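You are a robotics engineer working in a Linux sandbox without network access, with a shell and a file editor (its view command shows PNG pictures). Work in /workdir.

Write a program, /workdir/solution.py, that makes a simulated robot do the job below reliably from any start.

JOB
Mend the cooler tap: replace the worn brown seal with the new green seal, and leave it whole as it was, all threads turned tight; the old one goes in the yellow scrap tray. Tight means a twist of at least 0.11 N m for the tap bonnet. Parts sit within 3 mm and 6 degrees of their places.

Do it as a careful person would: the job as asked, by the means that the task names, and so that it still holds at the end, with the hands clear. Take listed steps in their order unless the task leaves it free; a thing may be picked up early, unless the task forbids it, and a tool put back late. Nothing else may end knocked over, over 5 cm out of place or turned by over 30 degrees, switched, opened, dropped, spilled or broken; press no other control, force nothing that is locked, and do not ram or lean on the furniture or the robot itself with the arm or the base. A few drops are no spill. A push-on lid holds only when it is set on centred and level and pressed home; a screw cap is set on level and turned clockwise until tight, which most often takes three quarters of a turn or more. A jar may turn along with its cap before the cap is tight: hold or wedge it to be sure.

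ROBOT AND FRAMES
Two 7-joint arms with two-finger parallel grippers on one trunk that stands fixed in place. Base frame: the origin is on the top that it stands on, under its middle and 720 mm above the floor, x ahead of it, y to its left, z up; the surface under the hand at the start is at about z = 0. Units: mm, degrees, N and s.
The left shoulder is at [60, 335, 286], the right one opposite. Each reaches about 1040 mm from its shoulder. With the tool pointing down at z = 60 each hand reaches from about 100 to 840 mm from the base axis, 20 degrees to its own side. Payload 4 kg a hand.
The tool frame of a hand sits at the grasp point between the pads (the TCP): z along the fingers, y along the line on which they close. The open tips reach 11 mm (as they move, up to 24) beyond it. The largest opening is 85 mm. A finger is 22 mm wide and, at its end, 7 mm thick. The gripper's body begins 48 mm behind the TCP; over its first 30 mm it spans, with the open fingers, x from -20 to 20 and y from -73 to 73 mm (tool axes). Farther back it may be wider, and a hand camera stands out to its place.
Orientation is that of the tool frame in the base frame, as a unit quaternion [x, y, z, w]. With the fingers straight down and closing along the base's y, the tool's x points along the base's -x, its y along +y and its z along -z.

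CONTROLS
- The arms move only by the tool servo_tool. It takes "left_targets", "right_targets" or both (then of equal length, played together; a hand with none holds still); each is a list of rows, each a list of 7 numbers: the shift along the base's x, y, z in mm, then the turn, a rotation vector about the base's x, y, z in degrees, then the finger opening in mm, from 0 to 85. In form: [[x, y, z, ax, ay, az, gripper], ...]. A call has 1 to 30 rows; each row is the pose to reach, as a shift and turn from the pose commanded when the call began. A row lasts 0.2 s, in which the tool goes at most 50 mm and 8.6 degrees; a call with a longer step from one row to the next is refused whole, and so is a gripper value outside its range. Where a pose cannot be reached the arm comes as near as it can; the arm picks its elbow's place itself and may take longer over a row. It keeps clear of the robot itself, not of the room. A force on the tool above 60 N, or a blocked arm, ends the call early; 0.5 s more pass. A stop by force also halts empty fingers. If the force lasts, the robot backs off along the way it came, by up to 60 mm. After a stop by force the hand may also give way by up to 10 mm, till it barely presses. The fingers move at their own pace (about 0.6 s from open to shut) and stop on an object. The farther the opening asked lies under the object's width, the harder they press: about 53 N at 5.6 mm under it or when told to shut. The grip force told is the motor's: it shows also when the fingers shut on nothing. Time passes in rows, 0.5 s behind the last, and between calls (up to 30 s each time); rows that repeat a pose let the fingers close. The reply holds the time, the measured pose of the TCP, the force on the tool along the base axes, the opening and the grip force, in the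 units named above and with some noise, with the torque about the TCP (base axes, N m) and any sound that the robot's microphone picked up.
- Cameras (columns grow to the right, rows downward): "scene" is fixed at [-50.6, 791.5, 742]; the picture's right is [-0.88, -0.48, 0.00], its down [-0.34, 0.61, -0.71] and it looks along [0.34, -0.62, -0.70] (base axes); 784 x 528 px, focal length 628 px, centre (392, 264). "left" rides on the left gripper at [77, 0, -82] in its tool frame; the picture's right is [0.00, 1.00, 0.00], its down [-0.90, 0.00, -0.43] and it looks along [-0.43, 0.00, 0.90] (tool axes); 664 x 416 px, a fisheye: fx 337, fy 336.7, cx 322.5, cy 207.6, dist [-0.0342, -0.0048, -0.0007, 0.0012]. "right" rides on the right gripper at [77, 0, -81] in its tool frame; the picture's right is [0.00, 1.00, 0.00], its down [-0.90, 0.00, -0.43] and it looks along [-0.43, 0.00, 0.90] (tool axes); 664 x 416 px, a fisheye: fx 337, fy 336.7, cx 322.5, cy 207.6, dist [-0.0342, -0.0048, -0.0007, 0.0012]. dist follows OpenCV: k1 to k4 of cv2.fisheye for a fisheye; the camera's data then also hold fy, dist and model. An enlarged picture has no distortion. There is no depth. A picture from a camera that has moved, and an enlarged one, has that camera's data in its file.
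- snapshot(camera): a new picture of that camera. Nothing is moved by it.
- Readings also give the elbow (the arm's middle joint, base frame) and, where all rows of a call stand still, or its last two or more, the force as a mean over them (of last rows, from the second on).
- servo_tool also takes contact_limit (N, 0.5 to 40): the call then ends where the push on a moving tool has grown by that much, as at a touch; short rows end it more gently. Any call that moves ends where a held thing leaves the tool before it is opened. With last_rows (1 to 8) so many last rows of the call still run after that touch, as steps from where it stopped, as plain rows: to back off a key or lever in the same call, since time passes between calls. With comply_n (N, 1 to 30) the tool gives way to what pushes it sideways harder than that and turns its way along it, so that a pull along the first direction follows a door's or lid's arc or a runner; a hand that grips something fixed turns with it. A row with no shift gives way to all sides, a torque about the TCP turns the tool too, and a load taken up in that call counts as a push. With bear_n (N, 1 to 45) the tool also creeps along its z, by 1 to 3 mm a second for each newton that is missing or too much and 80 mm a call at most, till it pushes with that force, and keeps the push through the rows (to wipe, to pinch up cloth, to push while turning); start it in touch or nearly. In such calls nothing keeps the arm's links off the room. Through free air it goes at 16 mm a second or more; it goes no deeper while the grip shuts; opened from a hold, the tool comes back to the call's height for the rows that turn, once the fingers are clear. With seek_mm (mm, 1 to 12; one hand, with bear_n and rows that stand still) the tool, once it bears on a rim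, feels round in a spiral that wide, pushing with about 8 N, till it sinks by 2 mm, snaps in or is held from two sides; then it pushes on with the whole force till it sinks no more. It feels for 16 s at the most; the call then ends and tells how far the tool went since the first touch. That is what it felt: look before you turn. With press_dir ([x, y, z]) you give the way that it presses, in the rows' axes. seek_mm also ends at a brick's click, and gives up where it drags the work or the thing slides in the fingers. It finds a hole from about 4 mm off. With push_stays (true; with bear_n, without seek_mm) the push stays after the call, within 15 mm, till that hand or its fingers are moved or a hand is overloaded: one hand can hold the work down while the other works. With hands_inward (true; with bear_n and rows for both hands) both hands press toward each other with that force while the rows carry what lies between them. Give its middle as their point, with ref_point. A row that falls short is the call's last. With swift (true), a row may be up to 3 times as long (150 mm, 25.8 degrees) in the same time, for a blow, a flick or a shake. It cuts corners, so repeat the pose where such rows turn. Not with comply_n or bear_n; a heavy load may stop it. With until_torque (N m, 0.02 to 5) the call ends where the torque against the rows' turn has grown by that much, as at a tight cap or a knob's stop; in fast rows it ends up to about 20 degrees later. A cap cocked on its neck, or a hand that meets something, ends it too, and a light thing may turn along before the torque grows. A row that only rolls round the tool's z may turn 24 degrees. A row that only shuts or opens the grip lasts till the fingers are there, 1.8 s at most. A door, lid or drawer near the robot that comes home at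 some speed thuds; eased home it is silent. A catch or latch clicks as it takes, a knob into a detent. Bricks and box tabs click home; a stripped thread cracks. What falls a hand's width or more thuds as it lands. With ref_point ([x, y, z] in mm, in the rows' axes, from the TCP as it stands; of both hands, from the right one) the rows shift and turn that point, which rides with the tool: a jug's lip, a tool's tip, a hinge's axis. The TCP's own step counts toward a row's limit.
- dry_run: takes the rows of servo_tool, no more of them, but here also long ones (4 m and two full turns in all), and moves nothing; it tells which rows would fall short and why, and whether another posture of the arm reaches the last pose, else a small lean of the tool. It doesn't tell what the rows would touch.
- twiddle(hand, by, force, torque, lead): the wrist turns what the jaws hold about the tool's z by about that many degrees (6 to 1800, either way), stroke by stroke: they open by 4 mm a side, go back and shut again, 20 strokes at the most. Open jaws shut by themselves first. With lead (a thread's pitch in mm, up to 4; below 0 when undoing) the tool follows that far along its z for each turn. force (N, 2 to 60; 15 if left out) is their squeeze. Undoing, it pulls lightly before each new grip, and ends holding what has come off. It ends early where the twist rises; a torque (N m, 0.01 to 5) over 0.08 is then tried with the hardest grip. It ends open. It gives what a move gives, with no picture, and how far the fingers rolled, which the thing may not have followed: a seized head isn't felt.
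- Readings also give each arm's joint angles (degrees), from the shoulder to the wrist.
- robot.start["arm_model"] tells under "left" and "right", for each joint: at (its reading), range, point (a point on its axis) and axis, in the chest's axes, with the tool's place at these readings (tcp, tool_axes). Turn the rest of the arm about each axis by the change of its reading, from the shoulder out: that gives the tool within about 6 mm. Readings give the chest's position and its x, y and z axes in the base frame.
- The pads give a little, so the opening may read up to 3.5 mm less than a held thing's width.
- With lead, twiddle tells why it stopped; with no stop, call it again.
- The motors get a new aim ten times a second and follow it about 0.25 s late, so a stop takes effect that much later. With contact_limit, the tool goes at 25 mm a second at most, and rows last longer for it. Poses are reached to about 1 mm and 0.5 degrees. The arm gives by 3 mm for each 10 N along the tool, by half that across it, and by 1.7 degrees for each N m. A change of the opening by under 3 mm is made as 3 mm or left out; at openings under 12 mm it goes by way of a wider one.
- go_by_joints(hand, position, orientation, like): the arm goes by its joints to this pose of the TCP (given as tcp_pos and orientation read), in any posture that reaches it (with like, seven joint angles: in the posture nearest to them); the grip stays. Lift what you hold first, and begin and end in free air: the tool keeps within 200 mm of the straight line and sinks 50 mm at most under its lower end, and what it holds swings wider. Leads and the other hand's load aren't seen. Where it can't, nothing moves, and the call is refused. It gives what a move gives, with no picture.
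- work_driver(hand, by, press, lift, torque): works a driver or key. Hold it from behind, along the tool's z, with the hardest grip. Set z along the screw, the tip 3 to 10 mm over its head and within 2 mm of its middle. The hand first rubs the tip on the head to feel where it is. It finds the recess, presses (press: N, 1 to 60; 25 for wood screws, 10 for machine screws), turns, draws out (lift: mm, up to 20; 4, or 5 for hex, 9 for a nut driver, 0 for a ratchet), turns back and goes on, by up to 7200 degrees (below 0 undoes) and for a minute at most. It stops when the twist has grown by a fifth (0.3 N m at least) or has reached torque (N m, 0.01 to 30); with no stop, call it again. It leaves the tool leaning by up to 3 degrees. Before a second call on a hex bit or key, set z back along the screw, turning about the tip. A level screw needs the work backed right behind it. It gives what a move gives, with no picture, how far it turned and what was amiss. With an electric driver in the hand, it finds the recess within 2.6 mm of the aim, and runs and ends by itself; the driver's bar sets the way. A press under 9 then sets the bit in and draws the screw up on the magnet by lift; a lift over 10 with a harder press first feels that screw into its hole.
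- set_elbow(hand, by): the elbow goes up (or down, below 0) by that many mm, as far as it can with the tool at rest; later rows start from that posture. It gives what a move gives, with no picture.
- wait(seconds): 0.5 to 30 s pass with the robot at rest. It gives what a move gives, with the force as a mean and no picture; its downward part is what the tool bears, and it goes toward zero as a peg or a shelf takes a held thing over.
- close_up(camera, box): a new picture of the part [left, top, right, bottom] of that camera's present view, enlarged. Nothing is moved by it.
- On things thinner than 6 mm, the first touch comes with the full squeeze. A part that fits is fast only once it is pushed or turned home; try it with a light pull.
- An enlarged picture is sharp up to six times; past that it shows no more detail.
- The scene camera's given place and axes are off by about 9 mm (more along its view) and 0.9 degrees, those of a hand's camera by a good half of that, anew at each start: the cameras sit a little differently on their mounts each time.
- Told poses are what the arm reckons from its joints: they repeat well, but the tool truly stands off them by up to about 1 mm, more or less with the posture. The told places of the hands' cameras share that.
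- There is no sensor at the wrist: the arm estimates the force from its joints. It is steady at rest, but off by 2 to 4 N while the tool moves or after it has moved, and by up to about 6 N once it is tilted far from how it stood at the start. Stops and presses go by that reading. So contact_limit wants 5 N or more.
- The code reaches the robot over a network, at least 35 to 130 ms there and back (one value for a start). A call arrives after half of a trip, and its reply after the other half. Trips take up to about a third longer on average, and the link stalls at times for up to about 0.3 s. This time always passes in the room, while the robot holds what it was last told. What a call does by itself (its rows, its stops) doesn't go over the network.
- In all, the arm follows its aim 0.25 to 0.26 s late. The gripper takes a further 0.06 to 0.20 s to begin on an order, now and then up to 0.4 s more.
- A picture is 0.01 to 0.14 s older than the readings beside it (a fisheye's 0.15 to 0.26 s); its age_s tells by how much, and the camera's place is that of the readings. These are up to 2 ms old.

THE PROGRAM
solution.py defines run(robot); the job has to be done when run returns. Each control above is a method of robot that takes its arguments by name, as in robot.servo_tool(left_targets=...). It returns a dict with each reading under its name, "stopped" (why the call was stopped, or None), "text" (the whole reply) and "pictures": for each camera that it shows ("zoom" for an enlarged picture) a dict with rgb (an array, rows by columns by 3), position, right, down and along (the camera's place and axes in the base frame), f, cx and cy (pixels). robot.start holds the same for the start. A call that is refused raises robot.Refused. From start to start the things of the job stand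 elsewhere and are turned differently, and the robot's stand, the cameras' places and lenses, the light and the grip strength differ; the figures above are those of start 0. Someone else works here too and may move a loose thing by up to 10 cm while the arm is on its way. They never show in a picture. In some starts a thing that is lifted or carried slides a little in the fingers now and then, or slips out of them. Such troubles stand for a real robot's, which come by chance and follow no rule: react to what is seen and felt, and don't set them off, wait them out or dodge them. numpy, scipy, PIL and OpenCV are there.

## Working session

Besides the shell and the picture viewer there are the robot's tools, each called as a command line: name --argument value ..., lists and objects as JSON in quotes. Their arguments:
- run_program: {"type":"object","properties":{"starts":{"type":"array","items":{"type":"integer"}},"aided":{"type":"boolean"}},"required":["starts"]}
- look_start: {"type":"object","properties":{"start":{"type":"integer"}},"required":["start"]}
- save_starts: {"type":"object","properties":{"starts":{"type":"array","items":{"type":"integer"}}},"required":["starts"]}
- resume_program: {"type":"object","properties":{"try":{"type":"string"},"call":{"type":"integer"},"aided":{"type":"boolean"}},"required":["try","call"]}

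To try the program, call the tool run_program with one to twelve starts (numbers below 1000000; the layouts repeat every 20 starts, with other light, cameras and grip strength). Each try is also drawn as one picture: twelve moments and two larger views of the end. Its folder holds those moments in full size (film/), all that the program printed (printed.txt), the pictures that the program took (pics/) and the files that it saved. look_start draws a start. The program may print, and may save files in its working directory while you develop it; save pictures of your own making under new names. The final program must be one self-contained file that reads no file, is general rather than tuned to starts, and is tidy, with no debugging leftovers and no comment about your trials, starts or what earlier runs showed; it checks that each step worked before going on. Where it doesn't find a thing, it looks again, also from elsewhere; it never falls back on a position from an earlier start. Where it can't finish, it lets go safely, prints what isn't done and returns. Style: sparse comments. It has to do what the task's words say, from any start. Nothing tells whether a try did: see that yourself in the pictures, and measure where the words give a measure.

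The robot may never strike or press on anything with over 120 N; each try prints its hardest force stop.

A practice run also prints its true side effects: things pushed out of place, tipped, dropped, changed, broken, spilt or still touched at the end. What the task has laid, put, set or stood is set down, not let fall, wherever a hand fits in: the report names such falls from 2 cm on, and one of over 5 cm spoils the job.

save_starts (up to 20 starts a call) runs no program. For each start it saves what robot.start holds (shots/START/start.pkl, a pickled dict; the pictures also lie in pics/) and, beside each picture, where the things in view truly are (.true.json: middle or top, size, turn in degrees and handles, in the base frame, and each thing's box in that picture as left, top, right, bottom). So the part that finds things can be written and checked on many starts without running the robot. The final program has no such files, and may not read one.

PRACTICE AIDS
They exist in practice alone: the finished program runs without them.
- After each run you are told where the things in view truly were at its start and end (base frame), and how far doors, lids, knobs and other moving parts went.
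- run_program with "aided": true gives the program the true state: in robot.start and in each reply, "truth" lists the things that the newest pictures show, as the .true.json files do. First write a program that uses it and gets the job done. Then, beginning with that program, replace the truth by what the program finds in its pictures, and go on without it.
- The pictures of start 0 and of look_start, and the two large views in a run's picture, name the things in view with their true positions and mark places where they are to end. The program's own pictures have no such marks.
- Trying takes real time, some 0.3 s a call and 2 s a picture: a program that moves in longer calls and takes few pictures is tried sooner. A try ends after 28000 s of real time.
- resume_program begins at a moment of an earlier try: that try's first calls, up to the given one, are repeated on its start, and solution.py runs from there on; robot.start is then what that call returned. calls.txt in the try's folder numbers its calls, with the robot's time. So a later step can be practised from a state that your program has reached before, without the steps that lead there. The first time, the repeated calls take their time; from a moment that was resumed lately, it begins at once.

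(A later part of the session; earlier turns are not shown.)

View /workdir/runs/044_start271/film.png

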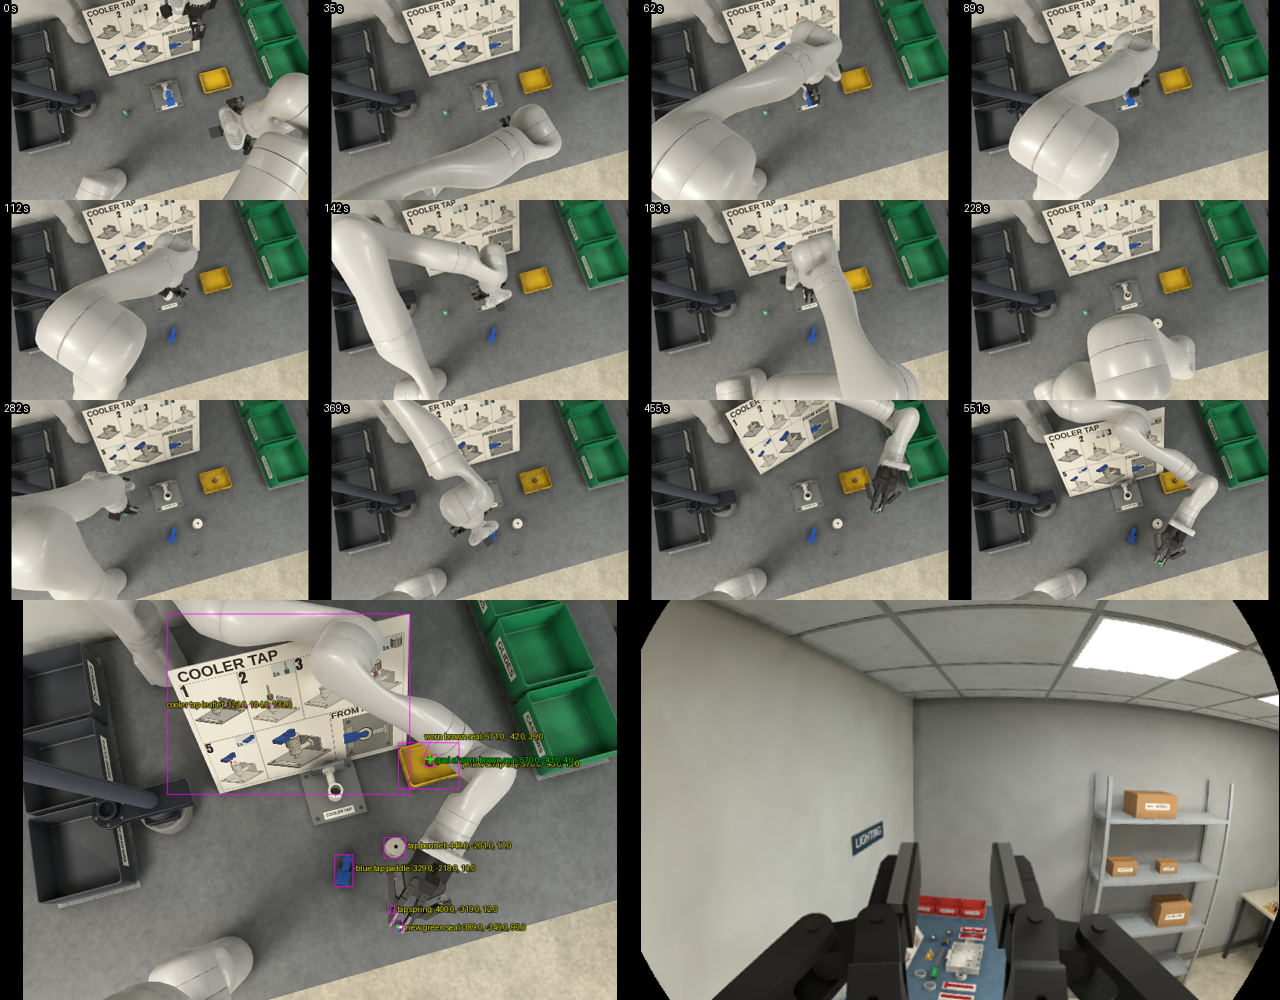

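```bash
cd /workdir; cat src/10_base.py src/50_arm.py src/60_room.py
```

```text
"""Mend the cooler tap: strip it, swap the worn seal for the new one and build it up again."""
import contextlib
import functools
import itertools

import cv2
import numpy as np
from scipy.optimize import least_squares
from scipy.sparse.csgraph import dijkstra
from scipy.spatial.transform import Rotation

UP = np.array([0.0, 0.0, 1.0])


class Trouble(Exception):
    """A step did not work and may be tried again."""


class Dropped(Trouble):
    """The held part left the fingers."""


class OutOfReach(Trouble):
    """The arm fell short of a pose."""


class Blocked(Trouble):
    """Something held the arm back."""


class GiveUp(Exception):
    """The job cannot be finished."""


def wrap(angle):
    return (angle + 180) % 360 - 180


def turn(vector):
    return Rotation.from_rotvec(vector, degrees=True).as_matrix()


def heading(vector):
    return np.degrees(np.arctan2(vector[..., 1], vector[..., 0]))


def direction(angle):
    return np.array([np.cos(np.radians(angle)), np.sin(np.radians(angle)), 0.0])


def length(vector):
    return np.linalg.norm(vector, axis=-1)


def unit(vector):
    return vector / (length(vector)[..., None] + 1e-9)


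def angle_between(a, b):
    return np.degrees(np.arccos(np.clip((unit(a) * unit(b)).sum(-1), -1, 1)))


def at_height(point, z):
    return np.array([point[0], point[1], z], float)


def apart(a, b):
    return length(np.asarray(a)[..., :2] - np.asarray(b)[..., :2])


def cheapest(items, costs):
    """The items whose cost is finite, the cheapest first."""
    return [items[i] for i in np.argsort(costs) if np.isfinite(costs[i])]


def grid(*axes):
    return np.stack(np.meshgrid(*axes, indexing="ij"), -1).astype(float)
# ---------------------------------------------------------------- arms

UPPER_ARM, FOREARM, WRIST, SHOULDER_Z = 420.0, 314.0, 309.5, 286.0
READY_OUT, READY_Z = 420.0, 430.0
HOVER_Z, NEARBY = 150.0, 45.0
CAMERA = np.array([77.0, 0.0, -82.0])
HALF_PARKED, PARKED = (4, 50, 85), (2, 25, 45)


class Pose:
    """A tool pose: the camera is opposite the yaw, and a tilt leans the wrist toward the yaw."""

    def __init__(self, p, yaw, tilt=0.0):
        self.p, self.yaw, self.tilt = np.array(p, float), yaw, tilt
        (c, s, _), (ct, st, _) = direction(yaw), direction(tilt)
        self.R = np.array([[-ct * c, -s, -st * c], [-ct * s, c, -st * s], [st, 0, -ct]])

    def to(self, p):
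        return Pose(p, self.yaw, self.tilt)

    def at(self, z):
        return self.to(at_height(self.p, z))

    def raised(self, by):
        return self.to(self.p + by * UP)

    def backed(self, by):
        return self.to(self.p - by * self.R[:, 2])

    def hover(self):
        """Where the way to this pose leaves the free air."""
        return self.backed(NEARBY).at(max(self.backed(NEARBY).p[2], HOVER_Z))

    def near(self, other, distance, angle):
        turned = abs(wrap(self.yaw - other.yaw)) + abs(self.tilt - other.tilt)
        return length(self.p - other.p) < distance and turned < angle


class Arm:
    def __init__(self, robot, name):
        self.robot, self.name, self.reading = robot, name, robot.start
        self.model = robot.start["arm_model"][name]
        self.chest = np.array(robot.start["chest position"], float)
        self.base = at_height(self.chest + self.model["point"][0], 0)
        self.opening = 85.0
        self.mount, self.grey = None, None
        self.home_bearing = self.bearing(self.pose.p)
        self.parked = False

    def read(self, key):
        return np.array(self.reading[f"{self.name}_{key}"], float)

    def heard(self, sound):
        return sound in str(self.reading.get("heard"))

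    @property
    def R(self):
        return Rotation.from_quat(self.read("orientation")).as_matrix()

    @property
    def pose(self):
        R = self.R
        yaw = heading(R[:, 1]) - 90
        return Pose(self.read("tcp_pos"), yaw, np.degrees(np.arctan2(-R[:, 2] @ direction(yaw), -R[2, 2])))

    def bearing(self, point):
        return heading(point - self.base)

    def roll(self, pose):
        """The tool's yaw counted from the middle of the last joint's range."""
        return wrap(pose.yaw - self.bearing(pose.p) + 180)

    def rolling(self, poses):
        """A small cost for how far the hand has to roll to each pose."""
        return np.abs(np.array([self.roll(pose) for pose in poses]) - self.roll(self.pose)) / 10

    def rolled(self, p, roll, tilt=0.0):
        return Pose(p, self.bearing(p) - 180 + roll, tilt)

    @staticmethod
    def fold(out, up):
        """Shoulder and elbow angles that put the wrist so far out from the shoulder and above it."""
        span = np.hypot(out, up)
        shoulder = np.arccos(np.clip((UPPER_ARM ** 2 + span ** 2 - FOREARM ** 2) / (2 * UPPER_ARM * span), -1, 1))
        elbow = np.arccos(np.clip((span ** 2 - UPPER_ARM ** 2 - FOREARM ** 2) / (2 * UPPER_ARM * FOREARM), -1, 1))
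        return np.degrees([np.arctan2(out, up) - shoulder, elbow])

    def posture(self, p, R):
        """For tool poses with the elbow up: how awkward they are (infinite out of reach) and points on the forearm."""
        along, across = R[..., 2], R[..., 1]
        wrist = p - WRIST * along
        reach = wrist - at_height(self.base, SHOULDER_Z)
        span = length(reach)
        lean, bend = self.fold(length(reach[:, :2]), reach[:, 2])
        slope = np.radians(lean + bend)[:, None]
        forearm = np.sin(slope) * unit(reach * [1, 1, 0]) + np.cos(slope) * UP
        flex, hinge = angle_between(forearm, along), np.cross(along, forearm)
        # The wrist flips over where the hand comes into line with the forearm, or bends back beyond it.
        crook = np.degrees(np.arctan2((hinge * unit(np.cross(reach, UP))).sum(1), (forearm * along).sum(1)))
        roll = np.maximum(angle_between(hinge, across), abs(wrap(heading(across) + 90 - self.bearing(p))))
        excess = np.maximum([(span - 660) / 4, 2 * (8 - lean), (roll - 100) / 2, flex - 100, 15 - crook], 0).sum(0)
        reached = (262 < span) & (span < 729) & (lean > -25) & (reach[:, 0] > -60)
        reached &= (crook > 5) & (flex < 112) & (roll < 152)
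        strain = np.where(reached, excess + roll / 20 + angle_between(along, -UP) / 2, np.inf)
        return strain, wrist[:, None] - np.array([[80.0], [160.0], [240.0]]) * forearm[:, None]

    def call(self, control, **arguments):
        self.reading = getattr(self.robot, control)(**arguments)
        return self.reading

    def play(self, rows, **options):
        """Run rows of shift and turn; True if a touch or twist that was asked for ended them."""
        targets = [[*map(float, row), float(self.opening)] for row in rows]
        reply = self.call("servo_tool", **{f"{self.name}_targets": targets}, **options)
        stopped = reply["stopped"]
        if stopped and "left the tool" in stopped:
            raise Dropped("a part slipped out of the fingers")
        if stopped and ("asked" in stopped or "seek_mm" in options):
            return True
        if stopped:
            raise Blocked(f"the {self.name} arm was stopped: {stopped}")
        if "out of reach" in reply["text"] and np.any(rows):
            raise OutOfReach(f"the {self.name} arm fell short")
        return False

    def between(self, poses, step, swing):
        """The poses on the way through the given ones, so many mm and degrees apart at most."""
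        way = []
        for a, b in zip(poses, poses[1:]):
            first, last = np.r_[a.p, self.roll(a), a.tilt], np.r_[b.p, self.roll(b), b.tilt]
            near = max(min(apart(a.p, self.base), apart(b.p, self.base), apart((a.p + b.p) / 2, self.base)), 100)
            angle = np.hypot(abs(last[3] - first[3]) + np.degrees(apart(a.p, b.p) / near), b.tilt - a.tilt)
            count = int(max(length(b.p - a.p) / step, angle / swing)) + 1
            way += [self.rolled(v[:3], v[3], v[4]) for v in np.linspace(first, last, count + 1)[1:]] + [b]
        return way

    def rows(self, poses):
        start, R, rows, last = self.read("tcp_pos"), self.R, [], np.zeros(3)
        for pose in poses:
            vector = Rotation.from_matrix(pose.R @ R.T).as_rotvec(degrees=True)
            last = min((vector + 360 * k * unit(vector) for k in (-1, 0, 1)), key=lambda v: length(v - last))
            rows.append(np.r_[pose.p - start, last])
        return rows

    def can(self, *poses):
        way = self.between([self.pose, *poses], 250, 50)
        targets = [[*map(float, row), float(self.opening)] for row in self.rows(way[:30])]
        return not self.robot.dry_run(**{f"{self.name}_targets": targets}).get(f"{self.name} hand would fall short")

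    def go(self, *poses, step=38.0, **options):
        way = self.between([self.pose, *poses], step, 7.0)
        way.append(way[-1])
        for part in np.array_split(way, (len(way) + 29) // 30):
            if self.play(self.rows(part), **options):
                return True
        return False

    def settle(self, pose):
        """Take out what the arm stands off the pose."""
        for _ in range(3):
            if apart(self.pose.p, pose.p) < 0.25:
                break
            self.go(pose)

    def nudge(self, rise, roll=0.0, step=2.0, swing=8.0, **options):
        """Shift and roll about the upright from the pose commanded last; for moves in contact."""
        count = min(int(max(abs(rise) / step, abs(roll) / swing) - 1e-6) + 1, 30)
        return self.play([(0, 0, rise * k / count, 0, 0, roll * k / count) for k in range(1, count + 1)], **options)

    def grip(self, opening):
        self.opening = opening
        self.nudge(0)
        return float(self.read("grip_width"))

    def take_posture(self, bearing, lean, bend, flex, roll):
        """Go by the joints to a posture with the elbow up and in the plane of the arm."""
        axes = np.array(self.model["axis"], float)
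        side = np.sign(axes[0, 2])
        joints = [side * bearing, lean, 0, bend, 0, flex, side * roll]
        R, p = np.array(self.model["tool_axes"], float).T, np.array(self.model["tcp"], float)
        for joint, at, point, axis in list(zip(joints, self.model["at"], self.model["point"], axes))[::-1]:
            step = turn(unit(axis) * (joint - at))
            R, p = step @ R, step @ (p - point) + point
        self.call("go_by_joints", hand=self.name, position=(p + self.chest).tolist(),
                  orientation=Rotation.from_matrix(R).as_quat().tolist(), like=[float(j) for j in joints])
        if self.reading["stopped"]:
            raise Blocked(f"the {self.name} arm was stopped: {self.reading['stopped']}")

    def rise(self):
        """Draw the hand up and in from wherever it hangs."""
        p = self.pose.p
        shift = self.base + min(apart(p, self.base), READY_OUT) * direction(self.bearing(p)) + READY_Z * UP - p
        count = int(length(shift) / 35) + 1
        with contextlib.suppress(OutOfReach):
            self.play([np.r_[shift * k / count, 0, 0, 0] for k in range(1, count + 1)])

    def ready(self):
        lean, bend = self.fold(READY_OUT, READY_Z + WRIST - SHOULDER_Z)
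        if self.parked:
            self.take_posture(self.home_bearing, *HALF_PARKED, 0)
        self.take_posture(self.home_bearing, lean, bend, 180 - lean - bend, 0)
        self.parked = False

    def park(self):
        """Stand the arm upright over its own foot."""
        for posture in (HALF_PARKED, PARKED):
            self.take_posture(self.home_bearing, *posture, 0)
        self.parked = True

    def unwind(self):
        """Take an arm whose joints have wound up back to the plain posture, high over the bench."""
        self.rise()
        self.ready()

    def straighten(self):
        if np.abs(self.read("joint angles")[[2, 4]]).max() > 115:
            self.unwind()
        elif abs(self.read("joint angles")[2]) > 35:
            self.call("set_elbow", hand=self.name, by=100)

    def view(self, picture):
        hand = Body(hand_shape(float(self.read("grip_width"))), self.read("tcp_pos"), self.R)
        return View(picture, np.zeros(6) if self.mount is None else self.mount, self.grey, hand)

    def snapshot(self):
        return self.view(self.robot.snapshot(camera=self.name)["pictures"][self.name])

    def close_up(self, wide, point, radius):
        """An enlarged picture round a point of the present wide view."""
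        middle = wide.project(point)
        half = np.clip(wide.focal[0] * radius / length(point - wide.p), 30, 200)
        middle = np.clip(middle, half, wide.size - half)
        box = [int(v) for v in (*(middle - half), *(middle + half))]
        return self.view(self.robot.close_up(camera=self.name, box=box)["pictures"]["zoom"])
# ---------------------------------------------------------------- parts and the room

YAWS = range(0, 360, 15)
TIP_BEYOND, TIP_CLEAR = 7.0, 1.5
AWKWARD = 200.0
ROUND, ALONG_X, ALONG_Y, ALONG_Z = None, 0, 1, 2


class Part:
    """A loose part of the tap; a hold is a point, the axis that the pads close along and the width there.

    The first hold is the one that it goes onto the tap with.
    """

    def __init__(self, name, shape, colour, seat, middle, holds, sure=SURE):
        self.name, self.shape, self.colour, self.seat, self.sure = name, shape, colour, seat, sure
        self.middle, self.holds = np.array(middle, float), holds
        point, _, self.width = holds[0]
        self.grip, self.opening = point[2] + finger_tip(self.width) - TIP_BEYOND, self.width + 23
        self.body, self.on_tap, self.last_seen, self.home = None, False, None, None
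        self.fell, self.failed = False, []

    @property
    def centre(self):
        return self.body.world(self.middle)

    @property
    def loose(self):
        return self.body is not None and not self.on_tap

    def attitudes(self):
        """The ways it can rest on a level top."""
        yaws = [turn(a * UP) for a in range(0, 360, 10)]
        if self.shape is PADDLE:
            rests = [np.eye(3), turn([180, 0, 0]) @ turn([0, -10, 0]), turn([90, 0, 0]), turn([-90, 0, 0])]
            return [yaw @ rest for rest in rests for yaw in yaws]
        lying = [yaw @ turn([0, 90, 0]) for yaw in yaws]
        if self.shape is SEAL:
            return [np.eye(3)] + lying + [yaw @ turn([0, 101, 0]) for yaw in yaws]
        return [np.eye(3)] + (lying[:18] if self.shape is SPRING else lying + [turn([180, 0, 0])])

    def resting(self, point, floor):
        """Its resting poses round a point on a level top."""
        bodies = [Body(self.shape, at_height(point - R @ self.middle, 0), R) for R in self.attitudes()]
        return [Body(self.shape, body.p + (floor - body.bottom) * UP, body.R) for body in bodies]

    def leaning(self, point):
        """Poses round a point in all attitudes; a spring is alike at both ends, and a seal cannot stand on its stem."""
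        count, lowest, spins = {PADDLE: (130, -1, range(0, 360, 18)), SEAL: (240, -0.5, [0]), SPRING: (140, 0, [0]),
                                BONNET: (240, -1, [0])}[self.shape]
        attitudes = [turn(137.5 * k * UP) @ turn([0, np.degrees(np.arccos(z)), 0]) @ turn(spin * UP)
                     for k, z in enumerate(np.linspace(1, lowest, count)) for spin in spins]
        return [Body(self.shape, point - R @ self.middle, R) for R in attitudes]

    def lose(self):
        if self.body is not None:
            self.last_seen = self.centre
        self.body, self.on_tap = None, False

    def misses(self, point, within):
        """How many grips have failed near the point."""
        return sum(apart(point, pose.p) < within for pose in self.failed)

    def spin(self, before, after):
        """How far it has turned about the upright, as far as that shows."""
        if self.shape is PADDLE:
            return wrap(heading(after.R[:, 0]) - heading(before.R[:, 0]))
        return 0.0 if before.level else wrap(heading(after.R[:, 2]) - heading(before.R[:, 2]))

    def poses(self, body, hold, tilts, skews=(0,)):
        """Tool poses that put the pads on the hold."""
        point, axis, width = hold
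        closing = np.cross(UP, body.R[:, 2]) if axis is ROUND else body.R[:, axis]
        yaws = [heading(closing) + side + skew for side in (90, -90) for skew in skews if abs(closing[2]) < 0.3]
        return [Pose(body.world(point), yaw, tilt).backed(finger_tip(width) - TIP_BEYOND)
                for yaw in (YAWS if axis is ROUND and body.level else yaws) for tilt in tilts]

    def plain_grips(self, body, tilts):
        return [Grip(self, body, pose, hold[2], cost=15 * rank).cleared()
                for rank, hold in enumerate(self.holds[:1] if body.upright else self.holds[1:])
                for pose in self.poses(body, hold, tilts)]

    def tight_grips(self, body, tilts):
        """Grips for where there is little room: barely opened, skewed, off the middle or shallow."""
        grips = []
        for hold, slide, rise in itertools.product(self.holds, (0, -7, 7), (0, 4, 8)):
            for pose in self.poses(body, hold, tilts, (0, -18, 18)):
                grip = Grip(self, body, pose.to(pose.p + slide * direction(pose.yaw)), hold[2]).cleared()
                cost = 2 * abs(slide) + 5 * rise
                grips.append(Grip(self, body, grip.pose.raised(rise), hold[2], cost=cost, tight=True))
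        return grips

    def righting_grips(self, body, tilts):
        """Grips that set it down upright, or a quarter turn nearer to that."""
        ends = [body]
        if self.shape is SPRING:
            ends.append(Body(SPRING, body.world(2 * self.middle), body.R @ turn([180, 0, 0])))
        holds, grips = [hold for hold in self.holds[1:] if hold[1] is self.holds[1][1]], []
        for end, (rank, hold) in itertools.product(ends, enumerate(holds)):
            for pose in self.poses(body, hold, tilts):
                axis = end.R[:, 2] @ pose.R
                tilt = np.degrees(np.arctan2(axis[0], -axis[2]))
                if end.R[2, 2] < -0.7:
                    tilt = pose.tilt - np.copysign(90, pose.tilt)
                if abs(tilt) < 85:
                    grips.append(Grip(self, end, pose, hold[2], tilt, cost=30 * rank).cleared())
        return grips


class Grip:
    """A part as it lies in the fingers: the pose that takes it and the tool's tilt that sets it down."""

    def __init__(self, part, body, pose, width, tilt=None, cost=0.0, tight=False):
        self.part, self.width, self.cost, self.tight = part, width, cost, tight
        self.opening = min(width + (11 if tight else 23), 85)
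        self.tilt = pose.tilt if tilt is None else tilt
        self.pose, self.R, self.offset = pose, pose.R.T @ body.R, (body.p - pose.p) @ pose.R

    def body(self, pose):
        return Body(self.part.shape, pose.p + pose.R @ self.offset, pose.R @ self.R)

    def cleared(self):
        """Shift the grip till the finger tips miss the table, both in taking the part and in setting it down."""
        for pose in (Pose(np.zeros(3), 0, self.tilt), self.pose):
            corner = pose.p[2] + pose.R[2, 2] * finger_tip(self.width) - 11 * abs(pose.R[2, 0])
            shift = pose.R[2] * max(self.body(pose).bottom + TIP_CLEAR - corner, 0)
            self.pose, self.offset = self.pose.to(self.pose.p + self.pose.R @ shift), self.offset - shift
        return self

    def placing(self, point, yaw):
        """The tool pose that rests the part on the point."""
        pose = Pose(np.zeros(3), yaw, self.tilt)
        body = self.body(pose)
        middle = body.p if body.upright else body.world(self.part.shape.hull).mean(0)
        return pose.to(point - at_height(middle, body.bottom))

    def balls(self):
        points = self.part.shape.hull @ self.R.T + self.offset
        return np.c_[points, np.full(len(points), 6.0)]


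class Room:
    """What stands where, and how the hands get about in it."""

    def __init__(self, arms, parts):
        self.arms, self.parts = arms, parts
        self.stand, self.tray, self.leaflet, self.fences = None, None, [], []
        self.cells = grid(np.arange(-100, 1000, 5), np.arange(-900, 900, 5), [0])[:, :, 0]
        self.bare = np.zeros(self.cells.shape[:2], bool)
        self.taken = []
        self.random = np.random.default_rng(0)

    def note_bare(self, view):
        self.bare |= (view.sample(view.mask("table"), self.cells) > 0.9) & view.shows(self.cells)

    def fence(self):
        """Keep the hands from the bins at the bench's sides, and from the wall behind the leaflet."""
        front = self.stand.R[:, 0]
        back = min(self.leaflet[1].world(SHEET_PROP.hull) @ front) if self.leaflet else self.stand.p @ front - 350
        self.fences = [Body(BINS, self.stand.p, self.stand.R, 10.0), Body(WALL, back * front, self.stand.R)]

    def on_bench(self, point):
        return apart(point, self.stand.p) < 560 and all(body.distance(at_height(point, 9)) > -9 for body in self.fences)

    def lookouts(self, near, radii):
        """Places to search over: the point, rings round it, then the rest of the bench round the tap."""
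        points = [near]
        for middle, r, a in itertools.product((near, self.stand.p), [0, *radii], (0, 180, 60, 240, 120, 300)):
            point = middle + r * direction(a)
            if self.on_bench(point) and apart(points, point).min() > 100:
                points.append(point)
        return points

    def things(self, skip=()):
        bodies = [self.stand, self.tray, *(part.body for part in self.parts)]
        return [body for body in bodies if body is not None and body not in skip]

    def screens(self, part, arm):
        """What may hide the part from a camera; a tray that is not yet measured is left out."""
        return [body for body in self.things([part.body]) + self.furniture(arm) if body.shape is not ROUGH_TRAY]

    def furniture(self, arm):
        bodies = [Body(MAST, at_height(arm.chest, 0), margin=8), *self.leaflet, *self.fences]
        bodies += [Body(COLUMN, other.base, margin=8) for other in self.arms]
        return bodies + [Body(UPRIGHT_ARM, other.base, margin=8) for other in self.arms if other is not arm]

    def floor(self, point):
        """The height of the top under the point: the table, the tap's plate or the tray's bottom."""
        plates = [body for body in (self.stand, self.tray) if body is not None]
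        return 4.0 if any(body.shape.distance(body.local(at_height(point, 2))) < 0 for body in plates) else 0.0

    def cost(self, arm, poses, opening, skip=(), grip=None, leaving=False, tight=False):
        """How awkward or narrow each pose is; infinite where it is out of reach or hits something.

        When leaving, the hand stands at the first pose and may stay as near to a thing as it is there.
        A tight pose may use up the things' margins.
        """
        p, R = np.reshape([pose.p for pose in poses], (-1, 3)), np.reshape([pose.R for pose in poses], (-1, 3, 3))
        costs, forearm = arm.posture(p, R)
        if leaving:
            costs[length(p - p[0]) < 20] = 0
        good = np.flatnonzero(np.isfinite(costs))
        if len(good):
            balls = hand_balls(opening) if grip is None else np.vstack([hand_balls(opening), grip.balls()])
            points = np.concatenate([p[good, None] + balls[:, :3] @ R[good].transpose(0, 2, 1), forearm[good]], 1)
            radii = np.r_[balls[:, 3], [50] * 3]
            gaps = [(body.distance(points) - radii).min(1) + tight * body.margin
                    for body in self.things(skip) + self.furniture(arm)]
            gaps.append((points[..., 2] - radii).min(1))
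            for gap in gaps:
                least = min(0, gap[0] - 0.5) if leaving else 0
                costs[good] += np.where(gap < least, np.inf, np.maximum(25 - gap, 0))
            if leaving:
                costs[good] += np.maximum(85 - gaps[-1], 0)
        return costs

    def access(self, arm, poses, opening, skip=(), tight=False):
        """The cost of coming down to each pose."""
        costs = self.cost(arm, poses, opening, skip, tight=tight)
        for back in (20, NEARBY, None):
            good = np.flatnonzero(np.isfinite(costs))
            earlier = [poses[i].backed(back) if back else poses[i].hover() for i in good]
            costs[good] = np.maximum(costs[good], self.cost(arm, earlier, opening, skip, tight=tight and bool(back)))
        return costs

    def waypoints(self, arm, start, goal):
        """Poses that a way from the start to the goal may pass."""
        poses = [Pose(at_height(a.p, z), b.yaw, b.tilt) for a in (start, goal) for b in (start, goal)
                 for z in (150, 190, 250, 340)]
        ends = np.array([[*pose.p, arm.roll(pose), pose.tilt] for pose in (start, goal)])
        low, high = ends.min(0) - [220, 220, 0, 30, 0], ends.max(0) + [220, 220, 0, 30, 0]
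        low[2], high[2] = 130, max(high[2], 260)
        return poses + [arm.rolled(v[:3], v[3], v[4]) for v in self.random.uniform(low, high, (300, 5))]

    def routes(self, arm, goal, grip):
        """Free ways to the goal, each leg checked only when a shortest way would use it."""
        start, width = arm.pose, arm.opening if grip is None else grip.width
        poses = [start, goal] + self.waypoints(arm, start, goal)
        costs = self.cost(arm, poses, width, grip=grip, leaving=True)
        if not np.isfinite(costs[1]):
            return
        poses, costs = list(itertools.compress(poses, np.isfinite(costs))), costs[np.isfinite(costs)]
        places = np.array([[*pose.p, arm.roll(pose), 2 * pose.tilt] for pose in poses])
        lengths = length(places[:, None] - places) + 40
        weights = lengths * (1 + (costs[:, None] + costs) / 120)
        checked = set()
        for _ in range(400):
            totals, previous = dijkstra(weights, indices=0, return_predecessors=True)
            if not np.isfinite(totals[1]):
                return
            way = [1]
            while way[0]:
                way.insert(0, previous[way[0]])
            legs = [leg for leg in zip(way, way[1:]) if leg not in checked]
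            for i, j in legs:
                steps = arm.between([poses[i], poses[j]], 15, 8)
                along = self.cost(arm, [start] + steps, width, grip=grip, leaving=True)[1:]
                weights[i, j] = weights[j, i] = lengths[i, j] * (1 + (along.mean() + along.max()) / 120)
                checked.add((i, j))
            if not legs:
                yield [poses[i] for i in way[1:]]
                weights[max(zip(way, way[1:]), key=lambda leg: lengths[leg])] = np.inf

    def travel(self, arm, goal, then=(), grip=None):
        """Take the hand to the goal through free air; False if there is no way, or none on from there."""
        arm.straighten()
        if goal.near(arm.pose, 1, 1):
            return True
        for route in itertools.islice(self.routes(arm, goal, grip), 3):
            if arm.can(*route, *then):
                arm.go(*route)
                arm.straighten()
                if not goal.near(arm.pose, 30, 10):
                    raise Trouble(f"the {arm.name} arm wound up on its way")
                return True
        return False

    def spots(self, worker, skip=(), near=None):
        """Free places on the table with their costs; the best are roomy, near and easy for the working arm."""
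        bare = cv2.morphologyEx(self.bare.astype(np.uint8), cv2.MORPH_CLOSE, np.ones((2, 2)))
        room = 5 * cv2.distanceTransform(bare, cv2.DIST_L2, 5)[::4, ::4].ravel()
        points = self.cells[::4, ::4].reshape(-1, 3)
        costs = apart(points, self.stand.p if near is None else near) / 6
        costs += np.maximum(80 - room, 0) / 3 + 60 * (room < 45)
        costs[apart(points, self.stand.p) > 450] = np.inf
        for body in self.things(skip):
            gap = body.distance(points + 3 * UP)
            costs += np.where(gap < 45, np.inf, np.maximum(90 - gap, 0))
        for body in self.furniture(worker):
            gap = body.distance(points + 40 * UP)
            costs += np.where(gap < 50, np.inf, np.maximum(150 - gap, 0) / 3)
        for point in self.taken:
            costs[apart(points, point) < 60] = np.inf
        points, costs = points[np.isfinite(costs)], costs[np.isfinite(costs)]
        poses = [worker.rolled(point + 30 * UP, roll) for roll in (-90, -45, 0, 45, 90) for point in points]
        costs += np.minimum(np.sort(self.access(worker, poses, 62, skip).reshape(5, -1), 0)[:2], AWKWARD).sum(0)
        spots = []
        for cost, point in cheapest(list(zip(costs, points)), costs):
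            if len(spots) < 50 and all(apart(point, spot) > 35 for _, spot in spots):
                spots.append((cost, point))
        return spots
```

```bash
cd /workdir; sed -n 1,430p src/70_job.py
```

```text
# ---------------------------------------------------------------- the job

PITCH, THREAD = 3.0, 9.0
TIGHT, TWIST_DOUBT = 0.11, 0.15
TILTS = (0, 15, -15, 30, -30, 45, -42, 55)
RIGHTING_TILTS = (0, -20, -28, -36, -44, 20, 46, 54, 62, 70)


class Job:
    def __init__(self, robot):
        self.robot = robot
        self.arms = [Arm(robot, "left"), Arm(robot, "right")]
        self.paddle = Part("paddle", PADDLE, "blue", 87, (20.7, 0, 7), [
            ((0, 0, 10), ALONG_Y, 20), ((20.7, 0, 7), ALONG_X, 61), ((36, 0, 5.5), ALONG_Y, 29),
            ((0, 0, 10), ALONG_Z, 19)])
        self.bonnet = Part("bonnet", BONNET, "cream", 52.3, (0, 0, 17), [
            ((0, 0, 15), ROUND, 38.5), ((0, 0, 17), ROUND, 38.5), ((0, 0, 17), ALONG_Z, 34)])
        self.spring = Part("spring", SPRING, "steel", 58, (0, 0, 12), [
            ((0, 0, 17.5), ROUND, 14.5), ((0, 0, 12), ROUND, 14.5), ((0, 0, 12), ALONG_Z, 23.5)], sure=0.22)
        self.old_seal, self.new_seal = (Part(name, SEAL, colour, 40, (0, 0, 10), [
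            ((0, 0, 37.5), ROUND, 6), ((0, 0, 10), ROUND, 20.5), ((0, 0, 37.5), ROUND, 6)])
            for name, colour in (("worn seal", "brown"), ("new seal", "green")))
        self.parts = [self.paddle, self.bonnet, self.spring, self.old_seal, self.new_seal]
        self.room = Room(self.arms, self.parts)
        self.arm = self.worker = self.held = None
        self.first_views = [arm.view(robot.start["pictures"][arm.name]) for arm in self.arms]
        self.scene_error = np.zeros(3)
        self.tap_yaw = None

    # ------------------------------------------------------------ finding things

    def scene(self):
        view = View(self.robot.snapshot(camera="scene")["pictures"]["scene"])
        view.p = view.p - self.scene_error
        return view

    def survey(self):
        """Find the tap, the leaflet, the tray and the new seal, and get the better arm ready."""
        views, tried = [View(self.robot.start["pictures"]["scene"])], []
        for arm in self.arms:
            if not arm.parked:
                arm.rise()
        for _ in range(3):
            views.append(self.scene())
            tap = spot_tap(views, tried) or spot_tap([arm.snapshot() for arm in self.arms], tried)
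            if tap is not None:
                tried.append(tap.p)
                self.lay_out(tap, views)
                self.worker = min(self.arms, key=self.unease)
                self.use(self.worker)
                if self.find_tap(views):
                    return
            self.park_all()
            views = []
        raise GiveUp("the tap is not to be found")

    def take_stock(self):
        """See the tray and the new seal from close by before anything is taken apart."""
        seal = self.new_seal
        self.find_tray()
        if seal.body is not None:
            wide = self.look_over(seal.centre)
            seal.body = self.track(seal, wide, 25) if wide else None
        if seal.body is None:
            self.search(seal)

    def unease(self, arm):
        """How ill an arm suits the tap: too near, too far, or standing back by the leaflet."""
        tap = self.room.stand
        distance = apart(arm.base, tap.p)
        return max(distance - 480, 2.2 * (400 - distance)) + max((tap.p - arm.base) @ tap.R[:, 0], 0) / 3

    def lay_out(self, tap, views):
        """Set the tap, whole, into the room, and round it what the scene camera shows."""
        self.set_tap(tap.p, tap.R)
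        for part in self.parts[:4]:
            part.on_tap, part.body = True, self.seated(part)
        self.room.leaflet = find_leaflet(views + self.first_views, tap)
        self.room.fence()
        self.room.bare[:] = False
        self.room.tray = self.new_seal.body = None
        self.take_in(views)

    def take_in(self, views):
        """Note the bare table in the pictures, and roughly where the tray and the new seal stand."""
        def places(*looks):
            return [at_height(p, 0) for p in spot_colour(views, *looks) if self.room.on_bench(p)]

        for view in views:
            self.room.note_bare(view)
        if self.room.tray is None:
            for point in places("yellow", 15, (2500, 20000), (95, 120))[:1]:
                self.room.tray = Body(ROUGH_TRAY, point)
        if self.new_seal.body is None and self.new_seal.last_seen is None:
            for point in places("green", 10, (120, 1200), (30, 50))[:1]:
                self.new_seal.body = Body(SEAL, point, margin=10)

    def use(self, arm):
        """Make this arm the one that works, with the other stood out of its way."""
        if arm is not self.arm:
            self.park_all(but=arm)
            arm.ready()
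            self.arm = arm
        if arm.mount is None:
            self.calibrate(arm)

    def arms_in_turn(self):
        return sorted(self.arms, key=lambda arm: arm is not self.arm)

    def park_all(self, but=None):
        if self.arm is not None:
            self.withdraw()
        self.arm = None
        for arm in self.arms:
            if arm is not but and not arm.parked:
                arm.park()

    def withdraw(self):
        arm = self.arm
        if not self.room.travel(arm, arm.rolled(arm.base + READY_OUT * direction(arm.home_bearing) + READY_Z * UP, 0)):
            arm.rise()

    def calibrate(self, arm):
        """Measure how the hand's camera sits on its mount, over bare table."""
        tried = 0
        for _, spot in self.room.spots(arm):
            out = direction(arm.bearing(spot))
            side = np.cross(UP, out)
            stations = ((40 * side, 200, 0), (-40 * side, 200, 0), (-30 * out, 200, 50), (0 * out, 150, 90),
                        (0 * out, 150, -90), (20 * out, 190, -45))
            poses = [arm.rolled(spot + shift + z * UP, roll) for shift, z, roll in stations]
            if not np.isfinite(self.room.cost(arm, poses, 85)).all():
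                continue
            arm.opening, views = 85, []
            for pose in poses:
                if self.room.travel(arm, pose):
                    self.still()
                    views.append(arm.snapshot())
            if len(views) > 3:
                arm.grey = np.median([view.grey for view in views], 0)
                arm.mount = calibrate(views, spot)
            if arm.mount is not None:
                return self.take_in(views)
            tried += 1
            if tried == 3:
                break
        raise GiveUp(f"the {arm.name} hand's camera could not be measured")

    def still(self):
        self.arm.nudge(0)

    def look_over(self, point, heights=(200, 150, 260, 340), suits=None):
        """A wide picture of the point from a place over it that suits; None if the hand can get to none."""
        arm = self.arm
        for tilt, z in itertools.product((0, 25, -25, 45), heights):
            poses = [Pose(at_height(point, 20), yaw, tilt).backed(z - 20) for yaw in YAWS]
            poses = [pose for pose in poses if suits is None or suits(pose.p + pose.R @ CAMERA)]
            costs = self.room.cost(arm, poses, arm.opening, grip=self.held) + arm.rolling(poses)
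            if any(self.room.travel(arm, pose, grip=self.held) for pose in cheapest(poses, costs)[:2]):
                self.still()
                return arm.snapshot()
        return None

    def find_tap(self, views):
        """Measure the tap from close by, and correct all that the scene camera showed by its error there."""
        rough = self.room.stand.p
        for heights in ((210, 250), (300, 340), (170,)):
            wide = self.look_over(rough, heights)
            blobs = [blob for blob in wide.blobs("blue", 97, 300, 4000) if apart(blob, rough) < 90] if wide else []
            for blob in sorted(blobs, key=lambda blob: apart(blob, rough))[:2]:
                head, score = fit_tap(self.arm.close_up(wide, blob, 70), HEAD, blob, 6)
                if score > SURE:
                    self.scene_error = rough - head.p
                    for view in views:
                        view.p = view.p - self.scene_error
                    self.lay_out(head, views)
                    self.take_in([wide])
                    return True
        return False

    def set_tap(self, p, R):
        self.room.stand = Body(STAND, at_height(p, 0), R)
        for part in self.parts:
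            if part.on_tap:
                part.body = Body(part.shape, at_height(p, part.body.p[2]), R)

    def seated(self, part, above=0.0):
        home = part.home or self.room.stand
        return Body(part.shape, at_height(home.p, part.seat + above), home.R)

    def tap_bodies(self, but=None):
        return [self.room.stand] + [part.body for part in self.parts if part.on_tap and part is not but]

    def track(self, part, wide, reach):
        """The part's pose if it still lies about as it did, else None."""
        before, point = part.body, part.centre
        views = [self.arm.close_up(wide, point + 6 * UP, 50 + reach)]
        # In shadow, the bonnet's side is as dark as the table.
        colour = None if part is self.bonnet else part.colour
        others = self.room.screens(part, self.arm)
        alike = [before.turned(a * UP) for a in range(-20, 21, 10)]
        body, score = fit(views, alike, reach, LEVEL, [UP], others, colour)
        _, rival = fit(views, part.resting(point, self.room.floor(point)), reach, LEVEL, [UP], others, colour)
        return body if score > max(part.sure, 0.8 * rival) else None

    def inspect(self, part, place):
        """The part's pose near the place, from close pictures from three sides; None if it is not there."""
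        def suits(eye):
            return all(angle_between(eye - place, view.p - place) > 25 for view in views) \
                and not any(body.hides(place + 10 * UP, eye) for body in others if body.distance(place + 10 * UP) > 0)

        if self.room.tray is not None and apart(place, self.room.tray.p) < 130:
            self.find_tray()
        views, others = [], self.room.screens(part, self.arm)
        for _ in range(3):
            wide = self.look_over(place, (place[2] + 130, place[2] + 190), suits)
            if wide is not None:
                views.append(self.arm.close_up(wide, place + 8 * UP, 70))
        if len(views) < 2:
            return None
        body, score = None, 0.0
        if place[2] < 40:
            body, score = fit(views, part.resting(place, self.room.floor(place)), 22, LEVEL, [UP], others, part.colour)
        if score < 1.5 * part.sure:
            leaning, better = fit(views, part.leaning(place + 8 * UP), 26, FREE, FREE, others, part.colour)
            if better / 1.2 > score:
                body, score = leaning, better / 1.2
        return body if score > part.sure and -OVERLAP < body.gap(others) < 2 * OVERLAP else None

    def candidates(self, part, wide, middle):
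        """Scores and places for the part round the middle of a wide picture; the best are checked in enlarged ones."""
        def judge(view, point):
            body, score = fit([view], part.resting(point, self.room.floor(point)), 20, LEVEL, [], others, part.colour)
            return score, body.world(part.middle)

        cells, others = self.room.cells + 12 * UP, self.room.screens(part, self.arm)
        coloured = wide.sample(wide.mask(part.colour) * (1 - wide.mask("table")), cells) * (apart(cells, middle) < 330)
        coloured[coloured > 0] *= wide.shows(cells[coloured > 0], others)
        heat = blur(coloured, 2) - blur(coloured, 7)
        places = []
        for point in cheapest(cells[heat > 0.06], -heat[heat > 0.06]):
            if len(places) < 24 and (not places or apart(places, point).min() > 30) and self.room.on_bench(point):
                places.append(point)
        hints = sorted((judge(wide, point) for point in places), key=lambda hint: -hint[0])
        return [judge(self.arm.close_up(wide, point, 60), point) for score, point in hints[:6] if score > 0.06]

    def hiding_places(self, part):
        """Places to inspect for a lost part: after each look round, the likeliest that is left."""
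        def promise(hint):
            score, place = hint
            return score * 0.7 ** part.misses(place, 40) - apart(place, near) / 3000

        near, tap, hints = part.last_seen, self.room.stand.p, []
        for point in self.room.lookouts(near, [150, 320]):
            wide = self.look_over(point, (220, 280))
            hints += self.candidates(part, wide, point) if wide else []
            if hints:
                _, best = max(hints, key=promise)
                hints = [(score if apart(place, best) > 25 else 0, place) for score, place in hints]
                yield best
            if point is near and apart(near, tap) < 70:
                yield tap + (part.seat + part.middle[2] + 4) * UP

    def search(self, part):
        """Find a part that is not where it was."""
        tap = self.room.stand.p
        part.lose()
        if part.last_seen is None:
            part.last_seen = tap
        if apart(part.last_seen, tap) < 40 and part.misses(tap, 10) < 2 and self.seen_on_tap(part):
            return
        for arm in self.arms_in_turn():
            self.use(arm)
            inspected = []
            for place in self.hiding_places(part):
                if all(length(place - other) > 20 for other in inspected):
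                    inspected.append(place)
                    part.body = self.inspect(part, place)
                    if part.body is not None:
                        part.on_tap = part.body.upright and apart(part.body.p, tap) < 4
                        return
        raise GiveUp(f"the {part.name} is not to be found")

    def over_tap(self, part):
        """Bring the hand over the tap, turned as it takes this part; gives the gripping pose."""
        self.use(self.worker)
        if self.held is None:
            self.arm.opening = part.opening
        pose = self.tap_pose(part)
        if not self.room.travel(self.arm, pose.at(HOVER_Z), grip=self.held):
            raise Trouble("no way to the tap")
        self.arm.settle(pose.at(HOVER_Z))
        return pose

    def tap_pose(self, part):
        stand = self.room.stand
        point = stand.p + (part.seat + part.grip) * UP
        if part is not self.paddle and self.tap_yaw is not None:
            return Pose(point, self.tap_yaw)
        yaws = heading(stand.R[:, 0]) + np.array([0, 180]) if part is self.paddle else YAWS
        poses = [Pose(point, yaw) for yaw in yaws]
        poses = cheapest(poses, self.room.access(self.worker, poses, part.opening, self.tap_bodies()))
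        if not poses:
            raise GiveUp(f"the hand cannot reach the {part.name} on the tap")
        if part is not self.paddle:
            self.tap_yaw = poses[0].yaw
        return poses[0]

    def tap_picture(self, z=85):
        self.still()
        return self.arm.close_up(self.arm.snapshot(), self.room.stand.p + z * UP, 55)

    def measure_axis(self, shape, z, others=(), spins=()):
        """Correct the tap's place from a close picture of a shape on its axis."""
        stand = self.room.stand
        body, score = fit([self.tap_picture()], [Body(shape, stand.p + z * UP, stand.R)], 3, spins=spins, others=others)
        if score > SURE:
            self.set_tap(body.p, body.R)
        return score > SURE

    def on_axis(self, part):
        """The part as it sits on the tap's axis now, or None if it is not there."""
        view, guess = self.tap_picture(), self.seated(part)
        spins = [UP] if part is self.paddle else []
        guesses = [Body(part.shape, guess.p + z * UP, turn(a * UP) @ guess.R)
                   for a in (range(0, 360, 6) if spins else [0]) for z in range(-3, 30, 6)]
        others = [body for body in self.tap_bodies(part) if body.shape is STAND or body.top > part.seat + 20]
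        body, score = fit([view], guesses, 3, [UP, self.arm.R[:, 1]], spins, others)
        if part.shape is SEAL:
            cup = body.world(grid(np.arange(-7, 8), np.arange(-7, 8), [18]).reshape(1, -1, 3))
            if view.sample(view.mask(part.colour), cup).mean() < 0.15:
                return None
        return body if score > SURE and apart(body.p, guess.p) < 4 and body.p[2] > part.seat - 7 else None

    def seen_on_tap(self, part):
        self.over_tap(part)
        part.body = self.on_axis(part)
        part.on_tap = part.body is not None
        return part.on_tap

    def find_tray(self):
        """Measure where the tray stands now; gives the picture that shows it."""
        for arm in [self.arm] if self.held else self.arms_in_turn():
            self.use(arm)
            for place in self.tray_hints():
                for _ in range(2):
                    wide = self.look_over(place, (190, 250))
                    tray = self.fit_tray(wide, place) if wide else None
                    if tray is None:
                        break
                    if apart(tray.p, place) < 70:
                        self.room.tray = tray
                        return wide
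                    place = tray.p
        raise (Trouble if self.held else GiveUp)("the scrap tray is not to be found")

    def fit_tray(self, wide, place):
        """The tray that a wide picture shows nearest to the place, or None."""
        blobs = filter(self.room.on_bench, wide.blobs("yellow", 15, 1500, 25000))
        for blob in sorted(blobs, key=lambda blob: apart(blob, place))[:3]:
            guesses = [Body(TRAY, at_height(blob, 0), turn(a * UP)) for a in range(0, 180, 4)]
            body, score = fit([wide], guesses, 40, spins=[UP])
            if score > (0.7 if apart(body.p, place) < 70 else 1) * SURE:
                return body
        return None

    def tray_hints(self):
        near, *others = self.room.lookouts((self.room.tray or self.room.stand).p, [220])
        yield near
        yield from filter(self.room.on_bench, spot_colour([self.scene()], "yellow", 15, (1500, 25000), (95, 120)))
        yield from others

    # ------------------------------------------------------------ handling

    def plans(self, arms, grips, spots=()):
        """Costs, arms and grips that can take a part and then set it on one of the spots, the best first."""
        plans, known = [], {}
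        for arm, opening in itertools.product(arms, sorted({grip.opening for grip in grips})):
            alike = [grip for grip in grips if grip.opening == opening]
            part, poses = alike[0].part, [grip.pose for grip in alike]
            reach = self.room.access(arm, poses, opening, [part.body], tight=alike[0].tight)
            for cost, grip in cheapest(list(zip(reach + arm.rolling(poses) / 2, alike)), reach):
                kind = arm, opening, round(grip.tilt)
                if spots and kind not in known:
                    known[kind] = min((option[0] for option in self.placings(arm, grip, spots)), default=np.inf)
                failures = sum(grip.pose.near(pose, 25, 25) for pose in part.failed)
                cost += grip.cost + known.get(kind, 0) + 60 * (arm is not self.arm) + 60 * failures
                plans.append((cost, arm, grip))
        return cheapest(plans, [plan[0] for plan in plans])

    def placings(self, arm, grip, spots):
        """Costs, spots and poses for setting a gripped part down, the best first."""
        options = [(cost, spot, grip.placing(spot, yaw)) for cost, spot in spots for yaw in YAWS]
        poses = [pose for _, _, pose in options]
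        costs = self.room.access(arm, poses, grip.opening, [grip.part.body]) + arm.rolling(poses)
        costs += [cost for cost, _, _ in options]
        return cheapest([(cost, *option[1:]) for cost, option in zip(costs, options)], costs)

    def foresee(self, grip, options, spots):
        """Order the ways to set a part down by how well it can then be taken on toward the tap, too."""
        part, upright = grip.part, grip.body(options[0][2]).upright
        options, sources = options[:60 if upright else 600], {}
        for index, (_, _, pose) in enumerate(options):
            body = grip.body(pose)
            later = part.plain_grips(body, [0]) if upright else part.righting_grips(body, RIGHTING_TILTS)
            sources.update(dict.fromkeys(later, index))
        onward = np.full(len(options), 1000.0)
        plans = self.plans([self.worker], list(sources)) if upright else self.plans(self.arms, list(sources), spots)
        for cost, _, later in plans:
            onward[sources[later]] = min(onward[sources[later]], cost)
        return cheapest(options, onward + [option[0] for option in options])

    def close_on(self, grip):
        """Go down round the part and grip it."""
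        arm, part = self.arm, grip.part
        if arm.go(grip.pose, step=5, contact_limit=10) and length(arm.pose.p - grip.pose.p) > 4:
            part.lose()
            raise Trouble(f"the fingers met something beside the {part.name}")
        width = arm.grip(0)
        if width < 3 or abs(width - grip.width) > (3.5 if part.body.upright and not grip.tight else 9):
            arm.grip(grip.opening)
            part.lose()
            raise Trouble(f"the fingers missed the {part.name}")

    def hold(self, grip, pose):
        """Note that the fingers have taken the part, at this pose."""
        part = grip.part
        self.held = Grip(part, grip.body(grip.pose), pose, float(self.arm.read("grip_width")),
                         grip.tilt + pose.tilt - grip.pose.tilt, tight=grip.tight)
        part.body, part.on_tap = None, False
```

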